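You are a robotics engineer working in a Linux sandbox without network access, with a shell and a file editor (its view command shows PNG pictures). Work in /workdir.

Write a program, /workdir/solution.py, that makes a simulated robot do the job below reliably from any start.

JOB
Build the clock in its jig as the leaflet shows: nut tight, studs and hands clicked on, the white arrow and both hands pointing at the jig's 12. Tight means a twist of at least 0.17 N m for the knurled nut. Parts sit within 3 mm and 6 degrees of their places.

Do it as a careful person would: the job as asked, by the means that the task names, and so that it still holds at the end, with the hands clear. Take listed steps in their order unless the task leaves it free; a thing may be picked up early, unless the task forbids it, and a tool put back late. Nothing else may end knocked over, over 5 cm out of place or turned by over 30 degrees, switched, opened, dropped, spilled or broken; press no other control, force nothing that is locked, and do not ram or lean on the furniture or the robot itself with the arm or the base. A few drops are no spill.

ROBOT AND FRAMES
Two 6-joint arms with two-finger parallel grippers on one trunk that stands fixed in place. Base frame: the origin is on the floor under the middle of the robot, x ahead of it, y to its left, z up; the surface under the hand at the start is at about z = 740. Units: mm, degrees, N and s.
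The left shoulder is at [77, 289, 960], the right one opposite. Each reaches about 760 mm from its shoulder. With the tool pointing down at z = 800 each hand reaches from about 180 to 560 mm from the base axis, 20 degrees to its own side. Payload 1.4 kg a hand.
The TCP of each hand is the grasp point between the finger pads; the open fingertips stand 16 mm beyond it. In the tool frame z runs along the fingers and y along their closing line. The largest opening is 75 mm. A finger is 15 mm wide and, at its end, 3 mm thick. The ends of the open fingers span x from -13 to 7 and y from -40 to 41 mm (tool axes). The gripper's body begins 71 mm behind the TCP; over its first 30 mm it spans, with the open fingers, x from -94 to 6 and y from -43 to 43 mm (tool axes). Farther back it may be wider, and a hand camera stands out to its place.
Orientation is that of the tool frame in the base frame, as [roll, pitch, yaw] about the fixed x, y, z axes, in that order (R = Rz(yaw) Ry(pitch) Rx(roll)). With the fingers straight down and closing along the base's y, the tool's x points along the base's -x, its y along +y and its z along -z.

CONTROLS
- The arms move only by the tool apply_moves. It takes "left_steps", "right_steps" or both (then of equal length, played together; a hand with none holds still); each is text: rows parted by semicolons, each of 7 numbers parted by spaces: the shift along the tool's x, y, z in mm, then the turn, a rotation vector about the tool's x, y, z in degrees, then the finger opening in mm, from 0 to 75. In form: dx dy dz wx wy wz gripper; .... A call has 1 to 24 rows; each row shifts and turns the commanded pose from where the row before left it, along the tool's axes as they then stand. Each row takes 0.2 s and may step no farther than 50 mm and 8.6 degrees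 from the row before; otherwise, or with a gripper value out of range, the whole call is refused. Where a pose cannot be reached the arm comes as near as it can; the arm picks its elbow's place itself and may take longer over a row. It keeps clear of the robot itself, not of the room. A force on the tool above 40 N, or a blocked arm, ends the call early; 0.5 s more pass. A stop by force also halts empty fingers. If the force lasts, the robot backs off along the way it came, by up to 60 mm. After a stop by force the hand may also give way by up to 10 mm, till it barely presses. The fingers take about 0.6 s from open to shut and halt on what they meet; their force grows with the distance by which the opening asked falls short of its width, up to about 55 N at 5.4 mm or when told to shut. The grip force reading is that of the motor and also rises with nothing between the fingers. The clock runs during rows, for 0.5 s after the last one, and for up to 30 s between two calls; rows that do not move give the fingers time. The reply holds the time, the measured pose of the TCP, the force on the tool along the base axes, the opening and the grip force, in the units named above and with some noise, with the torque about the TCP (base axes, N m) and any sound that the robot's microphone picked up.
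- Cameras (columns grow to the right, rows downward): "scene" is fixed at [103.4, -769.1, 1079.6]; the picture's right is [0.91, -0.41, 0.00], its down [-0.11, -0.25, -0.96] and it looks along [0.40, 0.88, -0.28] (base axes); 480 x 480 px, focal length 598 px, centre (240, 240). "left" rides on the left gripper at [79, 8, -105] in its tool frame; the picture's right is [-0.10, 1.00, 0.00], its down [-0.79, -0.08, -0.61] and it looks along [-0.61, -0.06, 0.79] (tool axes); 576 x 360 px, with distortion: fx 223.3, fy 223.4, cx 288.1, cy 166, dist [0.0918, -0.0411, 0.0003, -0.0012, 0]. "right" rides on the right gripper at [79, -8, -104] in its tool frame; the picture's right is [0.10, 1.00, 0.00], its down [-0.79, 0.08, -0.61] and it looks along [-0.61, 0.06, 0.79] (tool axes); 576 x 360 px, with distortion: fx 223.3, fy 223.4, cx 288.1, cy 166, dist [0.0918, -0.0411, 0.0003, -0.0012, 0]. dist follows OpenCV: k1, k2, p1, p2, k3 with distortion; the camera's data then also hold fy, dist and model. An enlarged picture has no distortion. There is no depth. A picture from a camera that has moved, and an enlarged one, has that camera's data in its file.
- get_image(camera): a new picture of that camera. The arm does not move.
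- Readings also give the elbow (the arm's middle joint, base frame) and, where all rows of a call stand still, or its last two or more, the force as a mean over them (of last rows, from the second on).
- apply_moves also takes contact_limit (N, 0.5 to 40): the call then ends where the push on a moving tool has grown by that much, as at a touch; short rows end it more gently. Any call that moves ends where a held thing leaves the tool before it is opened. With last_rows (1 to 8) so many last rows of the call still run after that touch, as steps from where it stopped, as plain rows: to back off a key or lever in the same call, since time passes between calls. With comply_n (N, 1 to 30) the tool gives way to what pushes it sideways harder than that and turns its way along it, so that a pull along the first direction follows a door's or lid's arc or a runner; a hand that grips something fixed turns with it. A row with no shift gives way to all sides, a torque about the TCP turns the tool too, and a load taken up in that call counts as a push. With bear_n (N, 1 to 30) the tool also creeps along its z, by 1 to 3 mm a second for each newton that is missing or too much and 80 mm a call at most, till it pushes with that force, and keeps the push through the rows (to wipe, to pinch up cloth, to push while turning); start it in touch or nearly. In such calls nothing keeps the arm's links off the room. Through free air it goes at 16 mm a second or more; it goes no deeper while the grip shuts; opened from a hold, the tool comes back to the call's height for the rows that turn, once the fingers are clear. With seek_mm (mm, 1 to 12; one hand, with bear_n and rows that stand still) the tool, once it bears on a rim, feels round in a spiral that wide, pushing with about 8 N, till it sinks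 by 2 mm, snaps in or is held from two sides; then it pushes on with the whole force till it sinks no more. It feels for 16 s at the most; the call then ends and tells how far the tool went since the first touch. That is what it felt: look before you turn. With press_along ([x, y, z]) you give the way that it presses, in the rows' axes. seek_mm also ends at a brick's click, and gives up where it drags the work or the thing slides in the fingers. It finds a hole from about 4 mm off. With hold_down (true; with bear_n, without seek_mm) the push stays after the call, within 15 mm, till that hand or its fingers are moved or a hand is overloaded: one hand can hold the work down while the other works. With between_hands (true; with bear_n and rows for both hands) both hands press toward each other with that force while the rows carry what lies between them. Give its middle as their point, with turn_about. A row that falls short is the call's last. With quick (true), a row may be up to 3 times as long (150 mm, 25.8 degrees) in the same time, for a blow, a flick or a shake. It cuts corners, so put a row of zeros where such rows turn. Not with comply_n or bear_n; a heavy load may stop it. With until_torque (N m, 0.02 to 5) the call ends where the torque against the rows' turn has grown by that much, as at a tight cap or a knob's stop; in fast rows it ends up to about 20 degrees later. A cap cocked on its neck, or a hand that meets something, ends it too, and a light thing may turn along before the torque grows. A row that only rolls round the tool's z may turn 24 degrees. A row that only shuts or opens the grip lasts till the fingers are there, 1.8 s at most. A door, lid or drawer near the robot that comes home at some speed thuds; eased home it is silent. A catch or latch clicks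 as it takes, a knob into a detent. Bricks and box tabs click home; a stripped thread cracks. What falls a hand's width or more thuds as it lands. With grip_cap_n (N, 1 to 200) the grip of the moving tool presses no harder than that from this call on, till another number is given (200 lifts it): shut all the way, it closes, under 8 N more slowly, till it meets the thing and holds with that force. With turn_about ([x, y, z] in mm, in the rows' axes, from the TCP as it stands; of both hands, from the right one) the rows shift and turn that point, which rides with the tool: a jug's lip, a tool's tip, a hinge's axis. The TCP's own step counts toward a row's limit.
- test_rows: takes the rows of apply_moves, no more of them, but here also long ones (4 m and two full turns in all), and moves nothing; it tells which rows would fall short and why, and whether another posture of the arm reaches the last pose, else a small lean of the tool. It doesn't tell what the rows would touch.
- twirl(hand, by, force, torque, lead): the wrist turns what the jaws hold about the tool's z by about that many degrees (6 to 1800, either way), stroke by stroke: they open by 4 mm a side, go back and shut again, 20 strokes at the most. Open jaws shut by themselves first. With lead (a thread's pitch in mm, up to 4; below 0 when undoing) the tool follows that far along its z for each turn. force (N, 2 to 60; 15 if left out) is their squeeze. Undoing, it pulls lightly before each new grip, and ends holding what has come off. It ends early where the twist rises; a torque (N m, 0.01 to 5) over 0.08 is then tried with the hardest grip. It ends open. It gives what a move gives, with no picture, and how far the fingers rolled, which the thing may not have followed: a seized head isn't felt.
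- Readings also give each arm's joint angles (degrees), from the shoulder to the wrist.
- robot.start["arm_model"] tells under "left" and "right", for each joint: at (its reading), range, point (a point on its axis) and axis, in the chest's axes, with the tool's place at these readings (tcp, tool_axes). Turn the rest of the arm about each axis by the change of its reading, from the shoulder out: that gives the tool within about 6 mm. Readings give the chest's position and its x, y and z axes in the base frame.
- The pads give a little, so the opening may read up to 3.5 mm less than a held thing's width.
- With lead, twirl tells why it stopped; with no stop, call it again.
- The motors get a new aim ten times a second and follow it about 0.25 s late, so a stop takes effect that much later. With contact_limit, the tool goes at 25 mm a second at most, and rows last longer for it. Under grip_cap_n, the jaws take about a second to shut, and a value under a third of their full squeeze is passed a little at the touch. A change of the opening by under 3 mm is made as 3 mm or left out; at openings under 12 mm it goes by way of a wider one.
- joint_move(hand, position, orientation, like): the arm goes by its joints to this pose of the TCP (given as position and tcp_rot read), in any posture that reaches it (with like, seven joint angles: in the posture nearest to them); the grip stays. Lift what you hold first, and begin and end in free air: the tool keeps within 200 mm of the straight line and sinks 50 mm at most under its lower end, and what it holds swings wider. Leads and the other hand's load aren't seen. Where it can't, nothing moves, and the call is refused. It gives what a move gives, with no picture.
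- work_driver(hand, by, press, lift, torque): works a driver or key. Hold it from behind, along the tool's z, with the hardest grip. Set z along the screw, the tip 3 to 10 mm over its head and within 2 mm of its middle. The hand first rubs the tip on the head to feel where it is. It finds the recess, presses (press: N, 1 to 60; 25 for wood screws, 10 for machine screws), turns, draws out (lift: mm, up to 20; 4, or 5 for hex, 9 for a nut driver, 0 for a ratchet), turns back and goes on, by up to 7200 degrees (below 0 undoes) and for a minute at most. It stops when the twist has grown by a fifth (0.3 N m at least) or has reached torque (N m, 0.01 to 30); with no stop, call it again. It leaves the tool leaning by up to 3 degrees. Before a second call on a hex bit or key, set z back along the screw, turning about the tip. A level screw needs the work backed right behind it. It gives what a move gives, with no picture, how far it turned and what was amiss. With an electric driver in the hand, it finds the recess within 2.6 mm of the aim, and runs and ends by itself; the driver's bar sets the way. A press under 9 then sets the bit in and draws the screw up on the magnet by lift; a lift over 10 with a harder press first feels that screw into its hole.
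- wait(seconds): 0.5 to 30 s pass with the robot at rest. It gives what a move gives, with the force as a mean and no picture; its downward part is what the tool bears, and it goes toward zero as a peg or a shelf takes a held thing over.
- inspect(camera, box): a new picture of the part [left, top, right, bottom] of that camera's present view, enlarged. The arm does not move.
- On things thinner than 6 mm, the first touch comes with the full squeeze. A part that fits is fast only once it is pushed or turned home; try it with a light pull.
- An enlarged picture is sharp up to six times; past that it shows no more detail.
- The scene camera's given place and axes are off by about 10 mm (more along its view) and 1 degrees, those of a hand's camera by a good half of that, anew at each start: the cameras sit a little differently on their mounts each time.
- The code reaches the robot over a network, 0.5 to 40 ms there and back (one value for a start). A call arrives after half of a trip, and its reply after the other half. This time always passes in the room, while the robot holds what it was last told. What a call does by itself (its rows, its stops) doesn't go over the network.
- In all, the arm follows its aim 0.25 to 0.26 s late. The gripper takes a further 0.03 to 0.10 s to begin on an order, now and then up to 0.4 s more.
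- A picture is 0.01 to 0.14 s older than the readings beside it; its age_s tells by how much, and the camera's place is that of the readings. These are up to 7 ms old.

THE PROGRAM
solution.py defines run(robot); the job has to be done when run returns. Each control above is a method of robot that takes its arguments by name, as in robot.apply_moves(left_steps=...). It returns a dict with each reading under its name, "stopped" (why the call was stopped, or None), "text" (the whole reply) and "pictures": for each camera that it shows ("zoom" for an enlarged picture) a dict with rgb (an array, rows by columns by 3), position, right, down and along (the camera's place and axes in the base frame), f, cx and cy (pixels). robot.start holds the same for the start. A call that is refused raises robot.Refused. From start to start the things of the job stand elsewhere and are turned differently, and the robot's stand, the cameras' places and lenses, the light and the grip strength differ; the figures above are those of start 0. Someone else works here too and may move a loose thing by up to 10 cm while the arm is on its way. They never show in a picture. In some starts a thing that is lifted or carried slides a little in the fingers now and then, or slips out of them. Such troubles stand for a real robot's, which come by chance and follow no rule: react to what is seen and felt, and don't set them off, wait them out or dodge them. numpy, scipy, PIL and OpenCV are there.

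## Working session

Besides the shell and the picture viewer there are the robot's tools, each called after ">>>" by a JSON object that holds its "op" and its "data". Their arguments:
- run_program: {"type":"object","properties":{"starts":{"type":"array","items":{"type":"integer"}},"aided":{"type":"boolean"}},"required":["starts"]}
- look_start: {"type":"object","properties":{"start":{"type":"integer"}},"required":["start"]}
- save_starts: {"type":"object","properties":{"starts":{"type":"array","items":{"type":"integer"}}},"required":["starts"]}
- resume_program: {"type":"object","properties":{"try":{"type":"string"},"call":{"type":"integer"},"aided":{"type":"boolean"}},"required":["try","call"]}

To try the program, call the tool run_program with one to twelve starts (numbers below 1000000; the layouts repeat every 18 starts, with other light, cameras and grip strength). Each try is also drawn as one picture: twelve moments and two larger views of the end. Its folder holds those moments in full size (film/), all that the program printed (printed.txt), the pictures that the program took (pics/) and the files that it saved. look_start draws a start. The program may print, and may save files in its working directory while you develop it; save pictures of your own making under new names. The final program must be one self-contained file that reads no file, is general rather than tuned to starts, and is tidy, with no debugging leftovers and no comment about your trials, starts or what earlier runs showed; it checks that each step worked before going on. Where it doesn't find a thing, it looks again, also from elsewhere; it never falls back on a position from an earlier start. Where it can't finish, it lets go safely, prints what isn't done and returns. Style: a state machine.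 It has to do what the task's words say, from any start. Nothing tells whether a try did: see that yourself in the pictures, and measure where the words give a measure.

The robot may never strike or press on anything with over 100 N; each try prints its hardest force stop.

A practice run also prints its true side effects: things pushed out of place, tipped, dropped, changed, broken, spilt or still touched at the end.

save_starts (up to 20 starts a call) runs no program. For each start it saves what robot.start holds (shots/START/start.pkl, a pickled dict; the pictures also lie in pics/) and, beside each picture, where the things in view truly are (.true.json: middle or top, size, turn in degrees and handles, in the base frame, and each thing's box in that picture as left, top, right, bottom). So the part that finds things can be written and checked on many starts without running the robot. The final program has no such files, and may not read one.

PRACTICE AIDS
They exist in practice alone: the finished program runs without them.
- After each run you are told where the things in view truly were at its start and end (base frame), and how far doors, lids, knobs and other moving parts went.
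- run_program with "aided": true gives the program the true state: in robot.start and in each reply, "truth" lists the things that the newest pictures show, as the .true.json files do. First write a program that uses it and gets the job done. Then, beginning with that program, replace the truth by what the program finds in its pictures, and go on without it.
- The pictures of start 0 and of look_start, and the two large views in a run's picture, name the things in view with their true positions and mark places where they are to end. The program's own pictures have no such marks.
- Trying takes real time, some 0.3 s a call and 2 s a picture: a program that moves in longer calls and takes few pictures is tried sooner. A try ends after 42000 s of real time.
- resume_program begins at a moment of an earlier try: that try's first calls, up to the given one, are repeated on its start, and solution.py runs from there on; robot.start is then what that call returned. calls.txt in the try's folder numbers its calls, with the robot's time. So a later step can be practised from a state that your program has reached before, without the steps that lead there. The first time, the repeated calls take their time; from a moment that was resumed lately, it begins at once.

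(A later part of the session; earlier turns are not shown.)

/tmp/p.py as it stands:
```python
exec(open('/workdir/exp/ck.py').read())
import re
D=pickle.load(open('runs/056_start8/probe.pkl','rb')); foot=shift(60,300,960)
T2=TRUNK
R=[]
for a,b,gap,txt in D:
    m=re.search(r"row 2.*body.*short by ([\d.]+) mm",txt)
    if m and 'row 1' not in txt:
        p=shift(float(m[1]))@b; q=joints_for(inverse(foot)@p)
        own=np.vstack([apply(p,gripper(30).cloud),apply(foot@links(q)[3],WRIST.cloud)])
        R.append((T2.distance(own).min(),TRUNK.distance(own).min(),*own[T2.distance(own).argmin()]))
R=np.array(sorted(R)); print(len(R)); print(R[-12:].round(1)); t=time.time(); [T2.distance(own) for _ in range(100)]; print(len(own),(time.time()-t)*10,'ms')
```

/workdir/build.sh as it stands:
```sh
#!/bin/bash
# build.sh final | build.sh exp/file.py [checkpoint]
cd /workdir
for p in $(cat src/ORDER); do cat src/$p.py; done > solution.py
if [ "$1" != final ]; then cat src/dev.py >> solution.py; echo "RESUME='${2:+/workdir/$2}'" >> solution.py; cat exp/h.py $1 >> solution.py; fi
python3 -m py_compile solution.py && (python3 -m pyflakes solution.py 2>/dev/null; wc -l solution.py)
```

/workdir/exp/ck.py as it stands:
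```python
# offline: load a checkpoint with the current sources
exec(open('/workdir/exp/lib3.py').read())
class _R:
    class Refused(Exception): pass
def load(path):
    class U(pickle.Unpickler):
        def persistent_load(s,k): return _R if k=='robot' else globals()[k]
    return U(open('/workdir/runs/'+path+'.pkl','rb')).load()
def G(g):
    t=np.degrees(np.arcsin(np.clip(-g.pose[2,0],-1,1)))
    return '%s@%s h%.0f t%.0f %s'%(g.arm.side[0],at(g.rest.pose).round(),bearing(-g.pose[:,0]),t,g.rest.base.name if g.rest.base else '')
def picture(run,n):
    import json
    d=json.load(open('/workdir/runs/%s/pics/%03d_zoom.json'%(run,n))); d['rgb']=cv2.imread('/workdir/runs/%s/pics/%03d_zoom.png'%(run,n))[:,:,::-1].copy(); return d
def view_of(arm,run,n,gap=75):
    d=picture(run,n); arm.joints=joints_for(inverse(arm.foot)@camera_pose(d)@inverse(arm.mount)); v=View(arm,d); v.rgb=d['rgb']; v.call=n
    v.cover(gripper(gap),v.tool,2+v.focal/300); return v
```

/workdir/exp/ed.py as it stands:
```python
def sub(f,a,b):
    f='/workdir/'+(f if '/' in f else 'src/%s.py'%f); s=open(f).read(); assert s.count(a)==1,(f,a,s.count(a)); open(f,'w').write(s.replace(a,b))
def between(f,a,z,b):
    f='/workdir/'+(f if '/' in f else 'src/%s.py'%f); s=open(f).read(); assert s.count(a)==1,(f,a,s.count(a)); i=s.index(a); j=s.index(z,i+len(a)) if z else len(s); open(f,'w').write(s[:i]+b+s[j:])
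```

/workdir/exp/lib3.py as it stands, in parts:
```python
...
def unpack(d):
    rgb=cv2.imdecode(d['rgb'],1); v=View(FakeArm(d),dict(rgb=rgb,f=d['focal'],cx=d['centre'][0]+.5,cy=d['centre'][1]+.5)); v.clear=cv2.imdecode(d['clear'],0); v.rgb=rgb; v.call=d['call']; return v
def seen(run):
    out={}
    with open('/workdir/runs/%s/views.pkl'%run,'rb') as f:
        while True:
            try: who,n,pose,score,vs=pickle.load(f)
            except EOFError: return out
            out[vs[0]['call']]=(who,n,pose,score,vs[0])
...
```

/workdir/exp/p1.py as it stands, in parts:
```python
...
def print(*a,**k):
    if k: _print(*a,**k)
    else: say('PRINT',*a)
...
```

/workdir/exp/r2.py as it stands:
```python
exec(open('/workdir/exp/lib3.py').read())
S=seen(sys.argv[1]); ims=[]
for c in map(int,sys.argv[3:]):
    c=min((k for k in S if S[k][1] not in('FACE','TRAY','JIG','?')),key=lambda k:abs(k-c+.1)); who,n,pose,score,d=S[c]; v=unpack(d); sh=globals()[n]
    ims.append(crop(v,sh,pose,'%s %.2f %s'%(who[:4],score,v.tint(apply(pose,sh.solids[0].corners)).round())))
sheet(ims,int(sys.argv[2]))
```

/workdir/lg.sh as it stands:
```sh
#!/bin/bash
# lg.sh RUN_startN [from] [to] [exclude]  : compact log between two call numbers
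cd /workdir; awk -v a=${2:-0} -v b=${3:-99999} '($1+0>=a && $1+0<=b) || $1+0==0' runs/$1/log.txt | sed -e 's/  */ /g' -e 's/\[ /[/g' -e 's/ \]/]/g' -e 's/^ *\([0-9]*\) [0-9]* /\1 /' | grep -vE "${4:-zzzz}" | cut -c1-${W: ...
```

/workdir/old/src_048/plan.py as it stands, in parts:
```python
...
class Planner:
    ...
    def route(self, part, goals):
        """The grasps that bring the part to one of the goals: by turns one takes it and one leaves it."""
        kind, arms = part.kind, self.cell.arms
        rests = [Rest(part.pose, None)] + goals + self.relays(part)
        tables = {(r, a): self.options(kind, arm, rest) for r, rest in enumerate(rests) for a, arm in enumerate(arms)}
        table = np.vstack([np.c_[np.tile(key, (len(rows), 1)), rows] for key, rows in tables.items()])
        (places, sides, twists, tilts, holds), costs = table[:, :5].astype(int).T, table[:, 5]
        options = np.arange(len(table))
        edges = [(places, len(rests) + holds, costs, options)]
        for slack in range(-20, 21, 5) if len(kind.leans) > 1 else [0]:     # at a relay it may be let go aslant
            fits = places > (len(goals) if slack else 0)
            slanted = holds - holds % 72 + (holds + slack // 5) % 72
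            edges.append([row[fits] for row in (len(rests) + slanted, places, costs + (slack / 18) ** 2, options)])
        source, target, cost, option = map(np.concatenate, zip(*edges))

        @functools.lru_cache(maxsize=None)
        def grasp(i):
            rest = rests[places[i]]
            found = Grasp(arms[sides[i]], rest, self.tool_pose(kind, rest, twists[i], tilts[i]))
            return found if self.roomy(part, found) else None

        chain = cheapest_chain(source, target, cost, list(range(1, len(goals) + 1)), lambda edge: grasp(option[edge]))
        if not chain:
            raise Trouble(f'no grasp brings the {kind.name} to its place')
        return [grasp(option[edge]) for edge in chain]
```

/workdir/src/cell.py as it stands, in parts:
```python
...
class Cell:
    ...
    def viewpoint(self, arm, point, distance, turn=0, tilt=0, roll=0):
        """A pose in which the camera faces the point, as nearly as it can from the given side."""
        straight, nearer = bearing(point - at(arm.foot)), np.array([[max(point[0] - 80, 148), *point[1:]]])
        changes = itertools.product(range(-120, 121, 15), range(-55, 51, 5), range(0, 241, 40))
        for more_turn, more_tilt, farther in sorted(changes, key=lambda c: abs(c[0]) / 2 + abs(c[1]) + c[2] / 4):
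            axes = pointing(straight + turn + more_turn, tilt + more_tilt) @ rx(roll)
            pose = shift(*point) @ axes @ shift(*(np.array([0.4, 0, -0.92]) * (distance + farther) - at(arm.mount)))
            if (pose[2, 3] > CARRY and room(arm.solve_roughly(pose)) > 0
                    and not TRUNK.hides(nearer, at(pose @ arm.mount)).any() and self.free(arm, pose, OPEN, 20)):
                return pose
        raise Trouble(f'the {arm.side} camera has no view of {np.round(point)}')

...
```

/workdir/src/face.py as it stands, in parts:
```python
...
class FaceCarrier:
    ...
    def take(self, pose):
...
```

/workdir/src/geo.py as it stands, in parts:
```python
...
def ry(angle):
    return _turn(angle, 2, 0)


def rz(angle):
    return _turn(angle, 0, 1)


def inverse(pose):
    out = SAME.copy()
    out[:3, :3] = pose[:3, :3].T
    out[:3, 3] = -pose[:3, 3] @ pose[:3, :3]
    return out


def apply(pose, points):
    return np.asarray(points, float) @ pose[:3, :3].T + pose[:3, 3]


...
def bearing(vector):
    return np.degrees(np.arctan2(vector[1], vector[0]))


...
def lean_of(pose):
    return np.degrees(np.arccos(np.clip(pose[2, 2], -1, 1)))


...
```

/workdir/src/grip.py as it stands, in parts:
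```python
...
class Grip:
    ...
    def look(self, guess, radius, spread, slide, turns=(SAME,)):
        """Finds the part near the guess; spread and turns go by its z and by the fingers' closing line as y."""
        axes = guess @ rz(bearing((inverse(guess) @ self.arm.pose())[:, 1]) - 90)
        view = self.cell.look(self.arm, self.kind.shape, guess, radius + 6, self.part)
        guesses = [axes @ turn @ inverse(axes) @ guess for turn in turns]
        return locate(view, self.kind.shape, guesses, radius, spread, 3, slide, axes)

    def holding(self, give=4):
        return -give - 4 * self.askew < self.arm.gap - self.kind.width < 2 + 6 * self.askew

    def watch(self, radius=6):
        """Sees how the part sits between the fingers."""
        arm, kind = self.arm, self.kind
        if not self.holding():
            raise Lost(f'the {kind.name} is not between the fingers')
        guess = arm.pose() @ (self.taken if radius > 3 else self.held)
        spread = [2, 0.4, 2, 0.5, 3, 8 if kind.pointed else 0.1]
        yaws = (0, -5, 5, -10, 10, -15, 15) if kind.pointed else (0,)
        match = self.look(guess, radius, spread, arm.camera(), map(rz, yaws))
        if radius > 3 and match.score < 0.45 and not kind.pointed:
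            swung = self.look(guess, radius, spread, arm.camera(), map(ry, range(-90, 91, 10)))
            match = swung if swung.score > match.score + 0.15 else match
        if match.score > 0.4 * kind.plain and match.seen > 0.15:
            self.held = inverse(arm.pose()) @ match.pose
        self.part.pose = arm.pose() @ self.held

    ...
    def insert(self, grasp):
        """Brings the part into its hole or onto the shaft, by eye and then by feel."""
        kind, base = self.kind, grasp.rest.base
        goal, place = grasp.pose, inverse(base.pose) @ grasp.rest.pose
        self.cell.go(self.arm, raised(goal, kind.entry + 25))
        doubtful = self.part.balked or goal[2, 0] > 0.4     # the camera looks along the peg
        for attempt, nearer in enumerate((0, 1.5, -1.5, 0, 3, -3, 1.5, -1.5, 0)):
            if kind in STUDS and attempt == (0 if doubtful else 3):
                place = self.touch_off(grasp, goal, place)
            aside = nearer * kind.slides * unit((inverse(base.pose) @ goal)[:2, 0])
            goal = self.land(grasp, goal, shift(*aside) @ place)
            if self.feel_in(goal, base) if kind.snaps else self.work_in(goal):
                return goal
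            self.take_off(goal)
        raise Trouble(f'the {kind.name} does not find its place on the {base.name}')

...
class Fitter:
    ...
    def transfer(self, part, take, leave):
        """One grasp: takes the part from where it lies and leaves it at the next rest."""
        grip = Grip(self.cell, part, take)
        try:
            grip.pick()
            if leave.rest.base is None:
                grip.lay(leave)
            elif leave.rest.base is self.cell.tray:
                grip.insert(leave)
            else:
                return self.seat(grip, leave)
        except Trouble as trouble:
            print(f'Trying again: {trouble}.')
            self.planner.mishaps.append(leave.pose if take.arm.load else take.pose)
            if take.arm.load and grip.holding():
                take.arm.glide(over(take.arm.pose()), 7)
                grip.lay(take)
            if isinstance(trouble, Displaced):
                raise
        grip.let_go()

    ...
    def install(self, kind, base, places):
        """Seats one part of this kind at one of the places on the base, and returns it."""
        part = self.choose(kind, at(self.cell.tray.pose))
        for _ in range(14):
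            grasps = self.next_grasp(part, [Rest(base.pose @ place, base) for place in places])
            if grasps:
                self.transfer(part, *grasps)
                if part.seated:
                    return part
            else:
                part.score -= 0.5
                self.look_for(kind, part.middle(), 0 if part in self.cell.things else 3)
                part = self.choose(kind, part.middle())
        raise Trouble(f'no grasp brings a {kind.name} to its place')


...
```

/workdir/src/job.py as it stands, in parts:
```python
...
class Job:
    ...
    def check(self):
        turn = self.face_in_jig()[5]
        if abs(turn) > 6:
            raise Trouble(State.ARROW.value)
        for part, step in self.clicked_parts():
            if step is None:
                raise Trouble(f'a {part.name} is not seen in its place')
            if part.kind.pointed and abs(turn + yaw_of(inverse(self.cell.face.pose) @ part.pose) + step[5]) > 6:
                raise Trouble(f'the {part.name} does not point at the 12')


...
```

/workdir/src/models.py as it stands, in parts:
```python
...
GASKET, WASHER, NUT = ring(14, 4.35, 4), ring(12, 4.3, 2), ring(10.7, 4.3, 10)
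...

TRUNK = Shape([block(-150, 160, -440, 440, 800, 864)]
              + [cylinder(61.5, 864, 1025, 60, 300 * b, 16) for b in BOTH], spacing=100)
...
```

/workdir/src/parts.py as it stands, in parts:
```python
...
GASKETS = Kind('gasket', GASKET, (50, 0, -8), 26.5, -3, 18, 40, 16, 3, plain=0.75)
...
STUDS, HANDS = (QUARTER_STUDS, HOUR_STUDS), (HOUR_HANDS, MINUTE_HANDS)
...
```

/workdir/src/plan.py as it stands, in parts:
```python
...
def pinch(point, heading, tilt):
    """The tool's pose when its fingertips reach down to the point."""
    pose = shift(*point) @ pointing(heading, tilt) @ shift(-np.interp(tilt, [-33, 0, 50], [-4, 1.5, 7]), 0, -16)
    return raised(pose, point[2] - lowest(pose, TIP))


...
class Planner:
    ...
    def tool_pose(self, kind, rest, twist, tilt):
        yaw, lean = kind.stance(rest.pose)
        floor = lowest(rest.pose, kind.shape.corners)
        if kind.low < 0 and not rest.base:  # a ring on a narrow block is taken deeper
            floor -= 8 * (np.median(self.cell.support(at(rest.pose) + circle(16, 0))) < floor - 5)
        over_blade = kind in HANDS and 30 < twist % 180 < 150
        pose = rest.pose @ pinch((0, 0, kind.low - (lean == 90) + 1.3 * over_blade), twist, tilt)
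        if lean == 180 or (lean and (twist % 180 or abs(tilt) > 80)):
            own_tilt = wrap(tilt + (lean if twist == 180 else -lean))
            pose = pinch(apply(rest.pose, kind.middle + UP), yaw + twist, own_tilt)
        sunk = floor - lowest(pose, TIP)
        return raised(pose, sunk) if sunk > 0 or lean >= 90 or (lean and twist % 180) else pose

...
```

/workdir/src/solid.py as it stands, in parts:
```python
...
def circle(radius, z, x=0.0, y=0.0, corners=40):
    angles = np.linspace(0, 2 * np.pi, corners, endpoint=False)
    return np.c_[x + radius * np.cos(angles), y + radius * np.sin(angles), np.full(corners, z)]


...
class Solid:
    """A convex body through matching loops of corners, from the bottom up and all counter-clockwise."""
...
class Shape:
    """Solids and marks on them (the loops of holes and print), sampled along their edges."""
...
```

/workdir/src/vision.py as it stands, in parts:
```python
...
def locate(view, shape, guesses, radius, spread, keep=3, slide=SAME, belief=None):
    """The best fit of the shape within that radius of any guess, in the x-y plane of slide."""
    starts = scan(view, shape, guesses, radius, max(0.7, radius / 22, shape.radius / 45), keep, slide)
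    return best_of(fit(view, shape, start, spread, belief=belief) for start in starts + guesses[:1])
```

```bash
cd /workdir && cat > /tmp/e1.py <<'E'
exec(open('/workdir/exp/ed.py').read())
sub('plan','''        over_blade = kind in HANDS and 30 < twist % 180 < 150
        pose = rest.pose @ pinch((0, 0, kind.low - (lean == 90) + 1.3 * over_blade), twist, tilt)
''','''        over_blade = kind in HANDS and 30 < twist % 180 < 150
        low = kind.low + 1.3 * over_blade + (lean == 90) * (-1 if abs(tilt) > 40 else 0.5)
        pose = rest.pose @ pinch((0, 0, low), twist, tilt)
''')
sub('grip','''        doubtful = self.part.balked or goal[2, 0] > 0.4     # the camera looks along the peg
        for attempt, nearer in enumerate((0, 1.5, -1.5, 0, 3, -3, 1.5, -1.5, 0)):
''','''        doubtful = kind in STUDS and (self.part.balked or goal[2, 0] > 0.4)     # the camera looks along the peg
        for attempt, nearer in enumerate((0, 1.5, -1.5, 0, 3, -3, 1.5, -1.5, 0)[:3 if doubtful else None]):
''')
sub('grip','''            self.planner.mishaps.append(leave.pose if take.arm.load else take.pose)
''','''            self.planner.mishaps += [take.pose, leave.pose] if take.arm.load else [take.pose]
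''')
E
python3 /tmp/e1.py; ./lg.sh 065_start47 300 420 | grep -vE "opening|refit" | cut -c1-110 | head -90
```

```text
0 == checkpoint STATE SURVEY real 0 cpu 1
302 recognise gasket True 0.66/0.57/1.00 [439.3 -0.9 739.9] y-0 l0.1
302 plan gasket [439.3 -0.9 739.9] y-0 l0 l@[439. -1. 740.] h-30 t10 > l@[399. 146. 778.] h-19 t10 movement
302 LEG gasket l0 l@[439. -1. 740.] h-30 t10 > l@[399. 146. 778.] h-19 t10 movement
306 reach l [-2.4 0.1 -0.3] F [-0.7 0.5 -0.6] gap 41.0
307 see look GASKET 0.61/1.00 [439.7 -0.7 739.6] yaw -0.3 lean 0.2
308 reach l [0.8 0.6 -2.9] F [1.5 -0.8 -0.3] gap 41.0
309 see look GASKET 0.57/1.00 [440.2 0.1 739.9] yaw -0.3 lean 0.0
310 LOWER 3.7 l [441.2 -0.9 757.6] F [0.6 0.7 2.6] gap 41.0
315 reach l [-1.7 0.2 -1.7] F [1.8 -0.8 -0.5] gap 23.7
316 see look GASKET 0.38/0.76 [395.2 146.7 825.4] yaw 10.5 lean 1.7
317 see look GASKET 0.35/0.77 [395.6 147.2 824.9] yaw 10.5 lean 0.9
317 held vs plan [2.2 -1.4 1.4] [-0. 1.3 0.2]
320 reach l [-0.9 1.3 -0.6] F [-0.8 0.2 0.3] gap 23.7
321 LOWER 8.5 l [1.6 -2. 41.4] F [-0.6 0.8 5.8] gap 23.4
321 WORKED gasket 0.0 l [1.6 -2. 41.4] F [-0.6 0.8 5.8] gap 23.4
323 reach l [-0.7 0.2 -0.8] F [-0.9 -0.1 -0.1] gap 23.0
324 see look GASKET 0.33/0.76 [400.1 147.5 825.] yaw 11.0 lean 2.2
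325 see look GASKET 0.40/0.76 [402.3 146.9 827.6] yaw 15.7 lean 33.6
325 held vs plan [2.2 -0.3 1.7] [-0. 3.4 -0.]
328 reach l [-0.3 -0. 1.] F [-1.3 0. -0.6] gap 23.0
329 LOWER 8.1 l [1.9 -0.5 41.1] F [-2.7 -0.3 4.6] gap 23.0
329 WORKED gasket 0.0 l [1.9 -0.5 41.1] F [-2.7 -0.3 4.6] gap 23.0
331 reach l [-1.1 0.5 -1.] F [-0.4 -0.6 0.4] gap 23.0
332 see look GASKET 0.29/0.74 [399.6 147.9 825.1] yaw 10.6 lean 0.6
333 see look GASKET 0.42/0.76 [401.4 147.4 827.6] yaw 15.8 lean 35.5
333 held vs plan [2.2 -0.3 1.7] [-0. 3.4 -0.]
336 reach l [1.5 -0.8 0.7] F [-0.6 0.1 -0.5] gap 23.0
337 LOWER 8.1 l [3.7 -2.1 41.] F [-2.5 1.4 4.7] gap 23.0
337 WORKED gasket 0.0 l [3.7 -2.1 41.] F [-2.5 1.4 4.7] gap 23.0
339 reach l [-1.1 0.5 -0.2] F [-1. 0.7 -1.] gap 23.0
340 see look GASKET 0.29/0.80 [399.8 147. 824.9] yaw 10.5 lean 3.8
341 see look GASKET 0.42/0.75 [402.9 146. 828.] yaw 15.5 lean 34.8
341 held vs plan [2.2 -0.3 1.7] [-0. 3.4 -0.]
343 reach l [-0.2 -0. 0.7] F [-2. 0.5 -0.3] gap 23.0
344 LOWER 8.0 l [2.3 -1.3 41.] F [-4.2 1.4 6.5] gap 23.0
344 WORKED gasket 0.0 l [2.3 -1.3 41.] F [-4.2 1.4 6.5] gap 23.0
346 reach l [0.2 0.9 -0.4] F [2.3 -1.3 0.] gap 23.0
347 see look GASKET 0.33/0.79 [400.8 147.6 824.1] yaw 10.4 lean 2.3
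348 see look GASKET 0.37/0.73 [401. 147.1 825.4] yaw 10.5 lean 6.5
348 held vs plan [3.1 0.7 2.4] [-0.1 1.1 -0.1]
351 reach l [1. -0.9 0.5] F [-0.6 0.8 -0.8] gap 23.0
352 LOWER 6.5 l [1.8 -1.9 39.4] F [-2.1 2.3 4.8] gap 23.0
352 WORKED gasket 0.0 l [1.8 -1.9 39.4] F [-2.1 2.3 4.8] gap 23.0
354 reach l [0.8 -1. -0.4] F [-0.3 0.3 0.1] gap 23.0
355 see look GASKET 0.31/0.79 [398.8 145. 825.9] yaw 10.4 lean 0.5
356 see look GASKET 0.41/0.75 [402.3 144. 829.3] yaw 14.2 lean 30.7
356 held vs plan [3. -0.5 2.3] [-0.1 1.6 0.]
359 reach l [-2.1 0.7 -0.7] F [-1.2 -0.1 0.1] gap 23.0
360 LOWER 6.2 l [0. -1.3 39.2] F [-3.5 1.6 5.1] gap 23.0
360 WORKED gasket 0.0 l [0. -1.3 39.2] F [-3.5 1.6 5.1] gap 23.0
362 reach l [-0.3 -0.1 0.2] F [-0.1 -0.8 0.6] gap 23.0
363 see look GASKET 0.30/0.81 [402.4 145.8 826.9] yaw 10.4 lean 0.5
364 see look GASKET 0.41/0.71 [403.1 145.7 827.8] yaw 10.7 lean 9.2
364 held vs plan [3. -0.3 2.5] [-0.1 2. -0.]
367 reach l [-0.7 0.1 0.2] F [0. -0.7 0.1] gap 23.0
368 LOWER 6.0 l [1.1 -1.2 39.] F [-1.1 0.1 3.8] gap 23.0
368 WORKED gasket 0.0 l [1.1 -1.2 39.] F [-1.1 0.1 3.8] gap 23.0
370 reach l [0.4 -0.5 0.2] F [0.1 -0.2 0.] gap 23.0
371 see look GASKET 0.32/0.79 [399.8 147.5 826.1] yaw 10.5 lean 0.1
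372 see look GASKET 0.41/0.71 [400. 146.9 827.5] yaw 10.8 lean 9.1
372 held vs plan [3. 0.3 2.8] [-0.1 2.3 -0.]
374 reach l [0.1 -0.1 -2.] F [0. -0.5 0.6] gap 23.0
375 LOWER 6.1 l [2.2 -0.8 39.1] F [-1.2 -0.9 5.2] gap 23.0
375 WORKED gasket 0.0 l [2.2 -0.8 39.1] F [-1.2 -0.9 5.2] gap 23.0
377 reach l [-0.7 -0. -0.6] F [1.1 0.6 -0.4] gap 23.0
378 see look GASKET 0.28/0.81 [401.8 145.8 825.2] yaw 10.6 lean 1.4
379 see look GASKET 0.32/0.59 [402.2 145.4 827.4] yaw 68.2 lean 88.6
379 held vs plan [3. 0.3 2.8] [-0.1 2.3 -0.]
381 reach l [-0.3 0.3 0.9] F [0.1 0.4 0.] gap 23.0
382 LOWER 6.0 l [1.4 -0.1 39.] F [-1.9 1.5 4.6] gap 23.0
382 WORKED gasket 0.0 l [1.4 -0.1 39.] F [-1.9 1.5 4.6] gap 23.0
383 PRINT Trying again: the gasket does not find its place on the movement.
387 see look GASKET 0.34/0.68 [440.1 -2.7 783.1] yaw -0.3 lean 2.3
388 see look GASKET 0.30/0.59 [438.6 -1.7 782.4] yaw 58.0 lean 89.1
388 held vs plan [0.2 0.5 0.6] [-0.1 -1.5 -0.1]
389 reach l [0.4 -1.1 -0.9] F [0. -0.4 0.1] gap 23.0
390 LOWER 4.5 l [1.9 -1.7 2.5] F [1. -0.5 3.8] gap 23.0
393 plan gasket [441.4 -1.9 743.6] y-0 l0 l@[441. -2. 744.] h-30 t10 > l@[401. 146. 778.] h-69 t10 movement
396 recognise gasket True 0.65/0.51/1.00 [438.3 1.9 742.7] y-0 l0.0
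396 plan gasket [438.3 1.9 742.7] y-0 l0 l@[438. 2. 743.] h-30 t10 > l@[401. 146. 778.] h-69 t10 movement
396 LEG gasket l0 l@[438. 2. 743.] h-30 t10 > l@[401. 146. 778.] h-69 t10 movement
400 reach l [-0.2 0.4 0.8] F [0.1 -0.3 0.1] gap 39.7
401 see look GASKET 0.62/1.00 [436.9 -0.1 742.2] yaw -0.3 lean 0.0
403 reach l [-0.2 0.4 -2.4] F [-0.8 0.1 -0.2] gap 39.7
404 see look GASKET 0.61/1.00 [437.4 0.4 741.7] yaw -0.3 lean 0.1
405 LOWER 2.0 l [437.1 -0.8 757.7] F [-1.3 1. 4.1] gap 39.7
410 reach l [-3.3 1.5 -2.1] F [-0.3 -0.3 0.3] gap 23.0
411 see look GASKET 0.42/0.67 [397.8 148.2 826.7] yaw -39.2 lean 2.6
412 see look GASKET 0.45/0.68 [398.6 146.2 829.8] yaw -32.2 lean 39.2
```

```bash
cd /workdir && python3 exp/r2.py 065_start47 4 309 316 324 325 347 378 387 411 && ./lg.sh 065_start47 412 440 | grep -vE "opening|refit|reach" | cut -c1-110
```

```text
0 == checkpoint STATE SURVEY real 0 cpu 1
412 see look GASKET 0.45/0.68 [398.6 146.2 829.8] yaw -32.2 lean 39.2
412 held vs plan [0.5 -0.2 0.] [-0.1 2. -0.1]
416 LOWER -2.6 l [-1.6 1.4 30.5] F [-0.4 -0.6 0.5] gap 26.2
417 settle work_in [0 0 0] l [1. -0.3 1.1] F [-2.3 0.6 0.5] gap 26.2
418 settle work_in [0 0 0] l [1.1 -0.2 0.2] F [0.5 1. 0.8] gap 26.2
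418 WORKED gasket 1.0 l [1.1 -0.2 15.8] F [0.5 1. 0.8] gap 26.2
423 see misfit GASKET 0.61/0.90 [399.4 146.8 778.7] yaw 0.0 lean 0.6
423 MISFIT gasket [0.5 0.15 -0.5 0. -0.01 -0.47]
423 == checkpoint STATE FACE real 626 cpu 52
426 see view_face FACE 0.93/0.96 [353.8 509.3 779.6] yaw -1.9 lean 0.4
427 see view_face FACE 0.94/0.61 [353.8 509.3 779.6] yaw -1.9 lean 0.2
434 see transfer MOVEMENT 0.61/0.73 [398.4 147.8 760.6] yaw 0.7 lean 0.2
```

View /workdir/view/a.png

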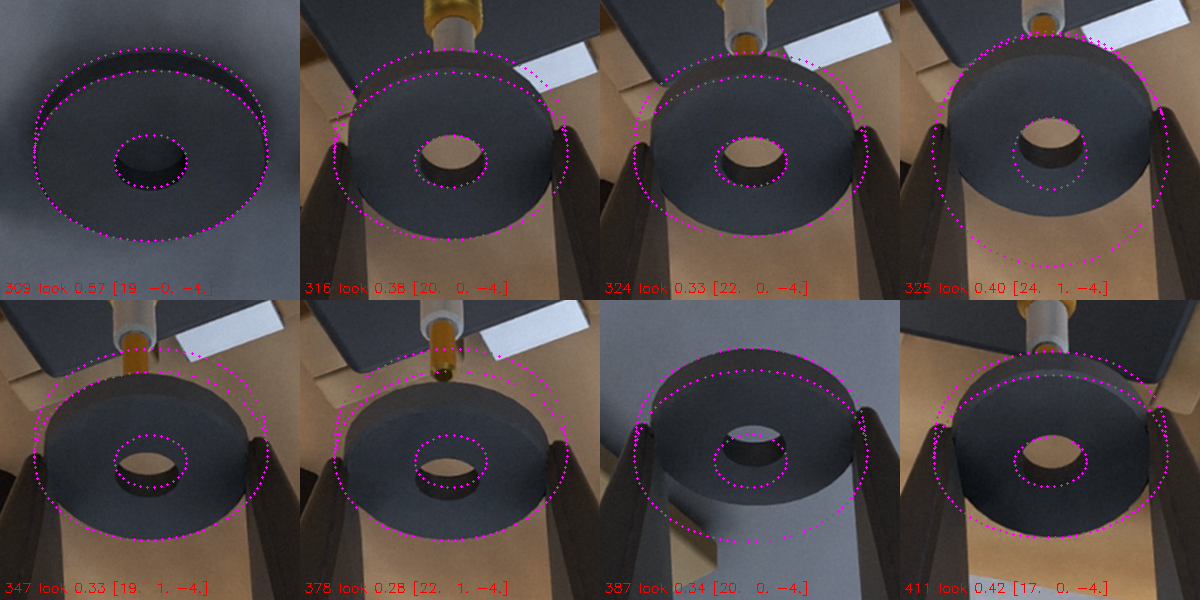

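```bash
cd /workdir && sed -n 14,96p src/solid.py | grep -vE '^\s*$' | head -75; cat > exp/y12.py <<'E'
exec(open('/workdir/exp/ck.py').read())
def sq(angle,s,a,b):
    S=rz(angle)@np.diag([s**-a,s,s**-b,1])@rz(-angle)
    return Shape([Solid(*(apply(S,circle(14,z,corners=48)) for z in (0,4)),smooth=True)],[apply(S,circle(4.35,4,corners=32))],.8)
D=[]
for d in sorted(glob.glob('/workdir/runs/065_start*')):
    S=seen(d.split('/')[-1]); n=0
    for c,(who,name,pose,score,p) in S.items():
        if name=='GASKET' and who=='look' and p['gap']<30 and lean_of(pose)<8 and n<3: D.append((d[-2:],c,pose,score,unpack(p),p['gap'])); n+=1
print([(d[0],round(d[5],1),round(float(d[3]),2)) for d in D])
for add,a,b in [(1.2,0,0),(1.2,.25,.25),(1.2,.5,.5),(1.2,0,.5),(.6,.25,.25),(1.8,.25,.25),(2.4,.25,.25)]:
    out=[]
    for r,c,pose,score,v,gap in D:
        ang=bearing((inverse(pose)@v.tool)[:,1])-90; ax=pose@rz(ang)
        m=locate(v,sq(ang,min(1,(gap+add)/28),a,b),[ax@ry(t)@rz(-ang) for t in (0,-8,8)],5,[2,.4,2,.5,5,.1],3,v.eye,ax); out.append(m.score)
    print(add,a,b,np.mean(out).round(3),np.round(out,2))
E
python3 exp/y12.py
```

```text
class Solid:
    """A convex body through matching loops of corners, from the bottom up and all counter-clockwise."""
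    def __init__(self, *loops, smooth=False):
        self.loops, self.smooth, self.corners = np.array(loops), smooth, np.vstack(loops)
        self.planes = np.unique(ConvexHull(self.corners).equations.round(6), axis=0)
    def edges(self):
        """Each edge as: its ends, the normals of its two faces, whether it shows only in outline."""
        loops, ahead = self.loops, np.roll(self.loops, -1, axis=1)
        sides = unit(np.cross(ahead[:-1] - loops[:-1], loops[1:] - loops[:-1]))
        for k, i in np.ndindex(loops.shape[:2]):
            below, above = [-UP, *sides[:, i], UP][k:k + 2]
            yield loops[k, i], ahead[k, i], below, above, 0 < k < len(sides)
            if k < len(sides):
                yield loops[k, i], loops[k + 1, i], above, sides[k, i - 1], self.smooth
    def hides(self, points, eye, skin=0.02):
        start = points @ self.planes[:, :3].T + self.planes[:, 3] + skin
        slope = (eye - points) @ self.planes[:, :3].T
        cut = -start / np.where(slope == 0, 1e-9, slope)
        enters = np.where(slope < 0, cut, 0).max(axis=1)
        return enters < np.where(slope >= 0, cut, 1).min(axis=1)
    def distance(self, points):
        """A lower bound of each point's distance; below zero inside."""
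        return (points @ self.planes[:, :3].T + self.planes[:, 3]).max(axis=1)
def cylinder(radius, foot, top, x=0.0, y=0.0, corners=40):
    return Solid(circle(radius, foot, x, y, corners), circle(radius, top, x, y, corners), smooth=True)
def prism(corners, foot, top):
    return Solid(polygon(corners, foot), polygon(corners, top))
def oblong(x0, x1, y0, y1):
    (x0, x1), (y0, y1) = sorted((x0, x1)), sorted((y0, y1))
    return [(x0, y0), (x1, y0), (x1, y1), (x0, y1)]
def block(x0, x1, y0, y1, foot, top):
    return prism(oblong(x0, x1, y0, y1), foot, top)
class Shape:
    """Solids and marks on them (the loops of holes and print), sampled along their edges."""
    def __init__(self, solids, marks=(), spacing=1.0):
        self.solids, self.marks = solids, marks
        self.corners = np.vstack([solid.corners for solid in solids] + list(marks))
        self.middle = (self.corners.min(axis=0) + self.corners.max(axis=0)) / 2
        self.radius = np.linalg.norm(self.corners - self.middle, axis=1).max()
        edges = [edge for solid in solids for edge in solid.edges()]
        for loop in marks:
            edges += [(a, b, UP, -UP, False) for a, b in zip(loop, np.roll(loop, -1, axis=0))]
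        samples = []
        for a, b, first, second, smooth in edges:
            count = max(1, round(np.linalg.norm(b - a) / spacing))
            samples += [[*(a + (b - a) * (i + 0.5) / count), *unit(b - a), *first, *second, smooth]
                        for i in range(count)]
        self.samples = np.array(samples)
        cloud = np.vstack([self.corners, self.samples[:, :3]])
        self.cloud = cloud[np.unique(np.round(cloud / 3), axis=0, return_index=True)[1]]
    def outline(self, eye):
        """The edge points that show from the eye, and their directions."""
        points, along, first, second, smooth = np.split(self.samples, [3, 6, 9, 12], axis=1)
        faces = [(normal * (eye - points)).sum(axis=1) > 0 for normal in (first, second)]
        shows = (faces[0] != faces[1]) | (faces[0] & (smooth[:, 0] == 0))
        points, along = points[shows], along[shows]
        shows = ~self.hides(points, eye)
        return points[shows], along[shows]
    def hides(self, points, eye):
        hidden = np.zeros(len(points), bool)
        for solid in self.solids:
            hidden |= solid.hides(points, eye)
        return hidden
    def distance(self, points):
        return np.min([solid.distance(points) for solid in self.solids], axis=0)
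[('40', 23.8, 0.47), ('40', 24.0, 0.46), ('41', 23.6, 0.49), ('41', 23.6, 0.51), ('42', 23.2, 0.45), ('42', 23.9, 0.45), ('42', 23.9, 0.44), ('43', 23.9, 0.49), ('43', 23.5, 0.5), ('45', 23.4, 0.51), ('45', 23.4, 0.58), ('46', 24.0, 0.54), ('46', 24.2, 0.56), ('47', 24.0, 0.41), ('47', 23.7, 0.38), ('47', 23.7, 0.35), ('48', 23.3, 0.5), ('48', 23.5, 0.49), ('49', 23.9, 0.52), ('49', 23.9, 0.53), ('51', 24.6, 0.38), ('52', 24.3, 0.54), ('53', 23.2, 0.48), ('53', 24.1, 0.49)]
1.2 0 0 0.72 [0.71 0.71 0.75 0.86 0.71 0.68 0.68 0.73 0.77 0.69 0.79 0.74 0.85 0.61 0.57 0.57 0.79 0.78 0.73 0.82 0.63 0.73 0.69 0.71]
1.2 0.25 0.25 0.709 [0.69 0.71 0.75 0.84 0.69 0.68 0.68 0.71 0.73 0.64 0.75 0.73 0.86 0.6  0.56 0.56 0.78 0.76 0.72 0.82 0.63 0.75 0.67 0.71]
1.2 0.5 0.5 0.667 [0.66 0.69 0.7  0.77 0.6  0.65 0.65 0.68 0.67 0.58 0.67 0.69 0.82 0.59 0.54 0.53 0.71 0.69 0.68 0.78 0.62 0.76 0.59 0.69]
1.2 0 0.5 0.714 [0.71 0.71 0.76 0.83 0.7  0.68 0.68 0.72 0.74 0.65 0.75 0.75 0.85 0.61 0.55 0.56 0.79 0.78 0.72 0.81 0.62 0.75 0.68 0.72]
0.6 0.25 0.25 0.669 [0.66 0.69 0.7  0.78 0.63 0.65 0.65 0.68 0.67 0.58 0.66 0.69 0.81 0.59 0.54 0.53 0.73 0.69 0.69 0.78 0.63 0.77 0.6  0.68]
1.8 0.25 0.25 0.715 [0.7  0.7  0.74 0.85 0.71 0.68 0.68 0.73 0.76 0.69 0.8  0.74 0.85 0.61 0.55 0.56 0.79 0.77 0.72 0.81 0.6  0.71 0.69 0.71]
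2.4 0.25 0.25 0.679 [0.67 0.63 0.68 0.81 0.69 0.65 0.63 0.7  0.75 0.7  0.8  0.69 0.8  0.56 0.53 0.53 0.74 0.75 0.69 0.76 0.53 0.64 0.69 0.65]
```

```bash
cd /workdir && cat > /tmp/e1.py <<'E'
exec(open('/workdir/exp/ed.py').read())
sub('models','''TRUNK = Shape([block''','''
def squashed_gasket(gap, twist):
    """The gasket between fingers that stand that far apart along the y axis of twist."""
    squash = twist @ np.diag([1, min(1, (gap + 1.5) / 28), 1, 1]) @ inverse(twist)
    return Shape([Solid(*apply(squash, GASKET.solids[0].loops), smooth=True)], [apply(squash, GASKET.marks[0])], 0.8)


TRUNK = Shape([block''')
between('grip','''        axes = guess @ rz(bearing((inverse(guess) @ self.arm.pose())''','''    def holding(''','''        twist = rz(bearing((inverse(guess) @ self.arm.pose())[:, 1]) - 90)
        shape = squashed_gasket(self.arm.gap, twist) if self.kind is GASKETS else self.kind.shape
        view = self.cell.look(self.arm, shape, guess, radius + 6, self.part)
        guesses = [guess @ twist @ turn @ inverse(twist) for turn in turns]
        return locate(view, shape, guesses, radius, spread, 3, slide, guess @ twist)

''')
sub('grip',"if radius > 3 and match.score < 0.45 and","if radius > 3 and match.score < 0.55 and")
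sub('grip',"f'no grasp brings a {kind.name} to its place'","f'no grasp brings the {kind.name} to its place'")
sub('job',"f'a {part.name} is not seen in its place'","f'one {part.name} is not seen in its place'")
E
python3 /tmp/e1.py; grep -n -A3 "^def apply" src/geo.py; ./lg.sh 065_start49 50 75 | cut -c1-130; cat src/face.py
```

```text
62:def apply(pose, points):
63-    return np.asarray(points, float) @ pose[:3, :3].T + pose[:3, 3]
64-
65-
0 == checkpoint STATE SURVEY real 0 cpu 1
53 see discover TRAY 0.76/0.92 [263.4 -142.2 742.1] yaw -0.6 lean 0.6
54 see discover TRAY 0.75/0.94 [262.8 -142. 742.4] yaw -0.7 lean 0.6
57 see sight TRAY 0.67/0.64 [262.3 -141.5 742.1] yaw -0.7 lean 0.4
60 see sight TRAY 0.66/0.78 [264.6 -140.2 740.1] yaw -0.4 lean 0.4
66 see sight_fingers OPEN_FINGERS 0.94/0.91 [323. -329.9 910.2] yaw 179.6 lean 178.8
69 see discover TRAY 0.51/0.93 [240.9 -152.9 746.5] yaw -4.1 lean 4.8
70 see discover TRAY 0.43/0.80 [238.8 -154.4 749.] yaw -4.1 lean 5.2
70 PRINT SURVEY: the right camera has no view of [202. -270. 740.].
72 opening 75 l [234.6 471.9 988.3] F [-0.2 -0.04 0.] gap 74.9
75 opening 75 r [190.3 -230.5 1022.5] F [-0.13 0.16 -0.06] gap 74.9


# ---------------------------------------------------------------- the face

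def rim_grasp(side, skew):
    """The tool's pose against the face when it holds the rim that far askew, with the camera to this side."""
    return shift(-84, 0, FACE_TOP / 2) @ rz(skew) @ ry(90) @ rz(90 * side)


def view_face(cell, arm):
    """Looks at the face from above till its arrow shows; returns its pose as seen."""
    face, shape = cell.face, cell.face.figure()
    for turn, tilt in ((0, -10), (45, 0), (-45, 0), (80, 10), (-80, 10)):
        cell.face_toward(arm, at(face.pose), 340, turn, tilt)
        view = cell.look(arm, FACE, face.pose, 50, face)
        match = locate(view, shape, [face.pose @ rz(wrap(yaw, 30)) for yaw in range(0, 30, 3)], 110, [10, 10, 5, 3, 3, 3])
        view = cell.look(arm, FACE, match.pose, -25, face)
        pose, contrast = view.facing(fit(view, shape, match.pose, [5, 5, 5, 3, 3, 3]).pose, ARROW, 30, 0.75)
        match = best_of([fit(view, shape, match.pose if face.studs() else pose, [5, 5, 5, 3, 3, 3])])
        if match.score > 0.5 and (contrast > 12 or face.studs()):
            face.move(level(match.pose, face.pose[2, 3]))
            return match.pose
    raise Trouble('the arrow of the face is not to be seen')


class FaceCarrier:
    """Carries the face by its rim in the left hand, while the right camera guides it onto the shaft."""

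    def __init__(self, cell, movement):
        self.cell, self.arm, self.movement = cell, cell.left, movement
        self.held = self.way_in = self.way_out = None

    def best_hold(self, centre, grasp, back, pitches, gap, lift):
        """The best heading and pitch at which the hand can hold the face there, come, go and lift."""
        cell, arm, found = self.cell, self.arm, []
        for heading, (rank, pitch) in itertools.product(range(-140, 141, 4), enumerate(pitches)):
            frame = shift(*centre) @ rz(heading)
            on_stand = centre[2] < TABLE + STAND_TOP + 10
            pose = frame @ (shift(-84) @ ry(pitch) @ shift(84) if on_stand else ry(pitch)) @ grasp
            poses = np.array([pose, pose @ back, raised(pose, lift), raised(pose @ back, 70)])
            space = room(arm.solve_roughly(poses)).min()
            if space > 2 and (on_stand or heading < 25):
                found.append((min(space, 16) - 1.5 * rank - abs(heading + 40) / 40, poses))
        for merit, poses in sorted(found, key=lambda entry: -entry[0]):
            if all(cell.free(arm, pose, gap, 3, [cell.face]) for pose in poses):
                return merit, poses[0]
        return -np.inf, SAME

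    def plan(self):
        """Chooses the grasp, a straight one if there is any; returns its poses at the stand and at the jig."""
        face, shaft = self.cell.face.pose, apply(self.movement.pose, THREAD_TOP * UP)
        for skews in ((0,), (-15, 15), (-30, 30), (-45, 45)):
            ways = []
            for side, skew in itertools.product(BOTH, skews):
                grasp, outward = rim_grasp(side, skew), -rz(-np.clip(3 * skew, -45, 45))[:3, 0]
                way_in = shift(z=-42 - abs(skew) / 5)
                way_out = inverse(grasp) @ shift(*outward * (48 + abs(skew) / 3)) @ grasp
                first, take = self.best_hold(at(face), grasp, way_in, (14, 11, 17, 8, 20, 23, 26, 30), 26, 130)
                second, leave = self.best_hold(shaft, grasp, way_out, (6, 8, 4, 10, 12), 14, 80)
                held = inverse(grasp) @ rz(skew + yaw_of(face) - bearing(take[:, 2]))
                ways.append((first + second, held, way_in, way_out, take, leave))
            merit, self.held, self.way_in, self.way_out, take, leave = max(ways, key=lambda way: way[0])
            if merit > -np.inf:
                return take, leave
        raise Trouble('no grasp brings the face to the jig')

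    def watch(self):
        """Sees with the right camera where the face truly hangs."""
        if not 4 < self.arm.gap < 8:
            raise Lost('the face is not between the fingers')
        guess = self.arm.pose() @ self.held
        view = self.cell.right.look(at(guess), 190)
        view.cover(gripper(6), self.arm.pose(), 4)
        match = locate(view, FACE, [guess @ rz(yaw) for yaw in (0, -4, 4, -8, 8, -12, 12)], 30, [5, 5, 5, 3, 3, 3])
        match = fit(view, FACE, match.pose, [5, 5, 5, 3, 3, 3], (14, 10, 7, 5, 3, 2, 2))
        if match.score < 0.42:
            raise Trouble('the right camera does not make out the face')
        self.held = inverse(self.arm.pose()) @ match.pose

    def take(self, pose):
        cell, arm = self.cell, self.arm
        arm.opening = 26
        cell.take_to(arm, raised(pose @ self.way_in, 25))
        arm.reach(pose @ self.way_in, tries=1)
        before = cell.face.pose
        pose = cell.refit(arm, cell.face, 14) @ inverse(before) @ pose
        arm.reach(pose @ self.way_in, 3, 2, 2)
        arm.glide(pose, 6)
        arm.settle(pose, swings=5)
        arm.set_opening(0, grip_cap_n=200)
        if not 4 < arm.gap < 8:
            raise Lost('the fingers missed the face')
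        arm.load = cell.face

    def carry(self, pose):
        arm = self.arm
        arm.glide(raised(arm.pose(), TABLE + 170 - arm.pose()[2, 3]), 8)
        goal = arm.solve(pose)
        arm.travel(list(np.linspace(arm.aim, goal, 3 + int(np.abs(goal - arm.aim).max() / 3))))

    def thread(self, pose, shaft):
        """Lowers the face over the shaft till it sits on the thread."""
        arm = self.arm

        def over(height):
            return shift(*apply(shaft, height * UP) - at(pose @ self.held)) @ pose

        def offset():
            self.watch()
            return apply(inverse(shaft), at(arm.pose() @ self.held))

        arm.reach(raised(pose, 45), tries=1)
        self.watch()
        for _ in range(4):
            for _ in range(4):
                arm.reach(over(PIN_TOP + 8), 1, 3, 2)
                if np.hypot(*offset()[:2]) < 1.4:
                    break
            arm.settle(over(THREAD_TOP + 2))
            if offset()[2] < PIPE_TOP + 3:
                arm.settle(over(THREAD_TOP - 6), (0, 0, -1))
                if offset()[2] > THREAD_TOP - 2:
                    arm.stir(over(THREAD_TOP - 4), 1, 2)
                return
        raise Trouble('the face does not go onto the shaft')

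    def let_go(self):
        arm = self.arm
        arm.relax()
        if arm.load:
            self.cell.face.pose, arm.load = level(arm.pose() @ self.held, TABLE + STAND_TOP), None
        arm.set_opening(14)
        arm.glide(arm.pose() @ self.way_out, 4)
        arm.glide(raised(arm.pose(), 80))

    def transfer(self):
        cell, right, movement = self.cell, self.cell.right, self.movement
        take, leave = self.plan()
        cell.face_toward(right, apply(movement.pose, 40 * UP), 400, 30, 20)
        place = inverse(cell.jig.pose) @ movement.pose
        guess = cell.refit(right, cell.jig) @ place
        view = cell.look(right, MOVEMENT, guess, 10, movement)
        shaft = locate(view, MOVEMENT, [guess], 3, [1, 1, 0.1, 0.05, 0.05, 2]).pose
        try:
            self.take(take)
            self.carry(raised(leave, 80))
            self.thread(leave, shaft)
        except Trouble:
            if self.arm.load and self.arm.gap > 4:
                self.carry(raised(take, 130))
                self.arm.glide(raised(take, 15), 6)
            raise
        finally:
            self.let_go()


def nudge_face(cell, turn):
    """Turns the face on its shaft by drawing the side of the shut fingers along its rim."""
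    arm, centre, ways = cell.left, shift(*at(cell.face.pose)), []
    angles = np.linspace(-turn / 2, turn / 2, 4 + int(abs(turn) / 3))
    for middle, heading, tilt in itertools.product(range(0, 360, 10), (90, -90), (0, 15, 30)):
        finger = pinch((104.5, 0, -4), heading, tilt)
        space = room(arm.solve_roughly(np.array([centre @ rz(middle + a) @ finger for a in angles[[0, -1]]]))).min()
        ways.append((min(space, 25) - tilt / 2 - apart(at(centre @ rz(middle) @ finger), at(arm.foot)) / 50, middle, finger))
    for _, middle, finger in sorted(ways, key=lambda way: -way[0]):
        frames = [centre @ rz(middle + angle) for angle in angles]
        if all(cell.free(arm, frame @ shift(5) @ finger, 0, 8, [cell.face]) for frame in frames[::2] + frames[-1:]):
            break
    else:
        raise Trouble('the fingers do not get at the rim of the face')
    pushes = [-2.6 * frame[:3, 0] for frame in frames]
    arm.set_opening(0, grip_cap_n=20)
    cell.go(arm, frames[0] @ shift(10, 0, 30) @ finger)
    arm.reach(frames[0] @ shift(6) @ finger, 2, 2, 2)
    arm.settle(frames[0] @ finger, pushes[0], 4)
    path = [arm.solve(frame @ finger) + arm.bias for frame in frames]
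    swing = arm.swing(path[0]) / 2
    arm.send([joints + arm.lean(joints, push) + swing * (-1) ** i for i, (joints, push) in enumerate(zip(path, pushes))])
    arm.settle(frames[-1] @ finger, pushes[-1], 4)
    arm.settle(frames[-1] @ shift(10) @ finger, swings=2)
    arm.glide(frames[-1] @ shift(10, 0, 60) @ finger)


# ---------------------------------------------------------------- the nut

SNUG, TIGHT = 0.25, 0.33    # N m; twice what is asked, as the reading holds some friction
NUT_SEAT = shift(z=FACE_TOP + 2)


class NutDriver:
    """Screws the nut down with the fingers, stroke by stroke."""

    def __init__(self, cell, nut):
        self.cell, self.nut = cell, nut
        nut.pose = cell.face.pose @ NUT_SEAT
        self.arm, self.poses = self.best_stroke(at(nut.pose) + 4 * UP)

    def best_stroke(self, point):
        """The arm and the poses of the longest easy stroke, clockwise round the nut."""
        ways = []
        for arm, tilt in itertools.product(self.cell.arms, range(0, 46, 5)):
            headings = bearing(point - at(arm.foot)) + np.arange(120, -121, -7.5)
            poses = np.array([pinch(point, heading, tilt) for heading in headings])
            easy = room(arm.solve_roughly(poses)) > 5
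            easy[easy] = [self.cell.free(arm, pose, NUTS.opening, 2, [self.nut]) for pose in poses[easy]]
            for good, run in itertools.groupby(range(len(poses)), key=lambda i: easy[i]):
                run = list(run)
                spare = max(0, len(run) - 25) // 2
                ways += [(min(len(run), 25) - abs(tilt - 10) / 5, arm, poses[run[spare:spare + 25]])] * int(good)
        if not ways:
            raise Trouble('no hand gets at the nut')
        return max(ways, key=lambda way: way[0])[1:]

    def grip(self):
        """Takes hold of the nut at the beginning of the stroke."""
        arm = self.arm
        now = np.abs(self.poses - arm.pose())[:, :3, :3].sum(axis=(1, 2)).argmin()
        arm.send([arm.solve(pose) + arm.bias for pose in self.poses[now::-1]])
        arm.reach(self.poses[0], 2, 2.5)
        arm.set_opening(0, grip_cap_n=25)
        if abs(arm.gap - NUTS.width) > 3:
            raise Trouble('the fingers missed the nut')

    def turn(self, poses, **options):
        """Turns the nut through these poses; tells whether it went all the way."""
        arm = self.arm
        path = [arm.solve(pose) + arm.bias for pose in poses]
        try:
            arm.send([joints + arm.lean(joints, (0, 0, -2)) for joints in path], grip_cap_n=200, **options)
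        except Trouble:
            return False
        return True

    def stroke(self):
        """Turns the nut on; where it resists, feels in small steps whether it is tight."""
        arm, twist = self.arm, 0
        self.grip()
        if not self.turn(self.poses[1:], until_torque=SNUG):
            arm.set_opening(NUTS.opening)
            self.grip()
            for pose in self.poses[1:7]:
                if twist > TIGHT or not self.turn([pose]):
                    break
                twist = arm.torque[2]
            arm.relax()
        arm.set_opening(NUTS.opening)
        return twist > TIGHT

    def screw(self):
        """Goes on till the nut is tight, which it tells, or till the loose face has crept off the 12."""
        cell, arm, middle = self.cell, self.arm, self.poses[len(self.poses) // 2]
        arm.opening = NUTS.opening
        cell.go(arm, raised(middle, HOVER))
        arm.reach(middle, tries=1)
        for _ in range(round(2700 / 7.5 / len(self.poses))):
            tight = self.stroke()
            if tight or not -2 < yaw_of(inverse(cell.jig.pose) @ cell.refit(arm, cell.face, 8, (0, -3, 3))) < 3.5:
                break
        arm.relax()
        arm.glide(raised(arm.pose(), HOVER), 7)
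        return tight
```

```bash
cd /workdir && cat > exp/y13.py <<'E'
exec(open('/workdir/exp/ck.py').read())
c=load('065_start49/ck_346').cell
for dist,tilt in ((210,10),(330,-10),(430,0)):
    bad=[]; t=time.time()
    for x in (160,200,240):
        for y in range(-420,601,60):
            p=np.array([x,y,740.])
            try: c.viewpoint(c.nearer(p),p,dist,0,tilt)
            except Trouble: bad.append((x,y))
    print(dist,bad,round(time.time()-t))
E
python3 exp/y13.py; grep -n "checkpoint" runs/064_start40/log.txt | cut -c1-70 | head -12
```

```text
210 [] 1
330 [(160, -360), (160, -300), (160, -240), (160, 300)] 1
430 [(160, -420), (160, -360), (160, -300), (160, -240), (160, -180), (160, -120), (160, 120), (160, 180), (160, 240), (160, 300), (160, 360), (160, 420), (200, -420), (200, -360), (200, -300), (200, -240), (200, -180), (200, -120), (200, 180), (200, 240), (200, 300), (200, 360), (200, 420), (240, -420), (240, -360), (240, -300), (240, -240), (240, -180), (240, 240), (240, 300), (240, 360)] 6
1:   0     0 == checkpoint STATE SURVEY real 0 cpu 1
33:  91   134 == checkpoint STATE PARTS real 118 cpu 9
53: 253   196 == checkpoint STATE MOVEMENT real 315 cpu 36
54: 253   196 == checkpoint install movement real 315 cpu 36
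83: 301   279 == checkpoint STATE PARTS real 397 cpu 40
103: 511   358 == checkpoint STATE MOVEMENT real 600 cpu 77
104: 511   358 == checkpoint install movement real 600 cpu 77
128: 542   418 == checkpoint STATE GASKET real 658 cpu 79
129: 542   418 == checkpoint install gasket real 658 cpu 79
170: 593   505 == checkpoint STATE FACE real 763 cpu 81
182: 619   539 == checkpoint STATE PARTS real 790 cpu 84
199: 763   587 == checkpoint STATE FACE real 933 cpu 107
```

```bash
cd /workdir && cat > /tmp/e1.py <<'E'
exec(open('/workdir/exp/ed.py').read())
sub('cell','''range(-55, 51, 5), range(0, 241, 40))
        for more_turn, more_tilt, farther in sorted(changes, key=lambda c: abs(c[0]) / 2 + abs(c[1]) + c[2] / 4):''',
'''range(-55, 51, 5), range((distance - 210) // 40 * -40, 241, 40))
        changes = sorted(changes, key=lambda change: abs(change[0]) / 2 + abs(change[1]) + max(change[2] / 4, -change[2]))
        for more_turn, more_tilt, farther in changes:''')
E
python3 /tmp/e1.py; python3 exp/y13.py; ./build.sh exp/p1.py runs/064_start40/ck_593.pkl
```

```text
210 [] 1
330 [] 1
430 [] 3
2462 solution.py
```

```bash
cd /workdir && echo WASHER > exp/STOP
```

```text
(no output)
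```

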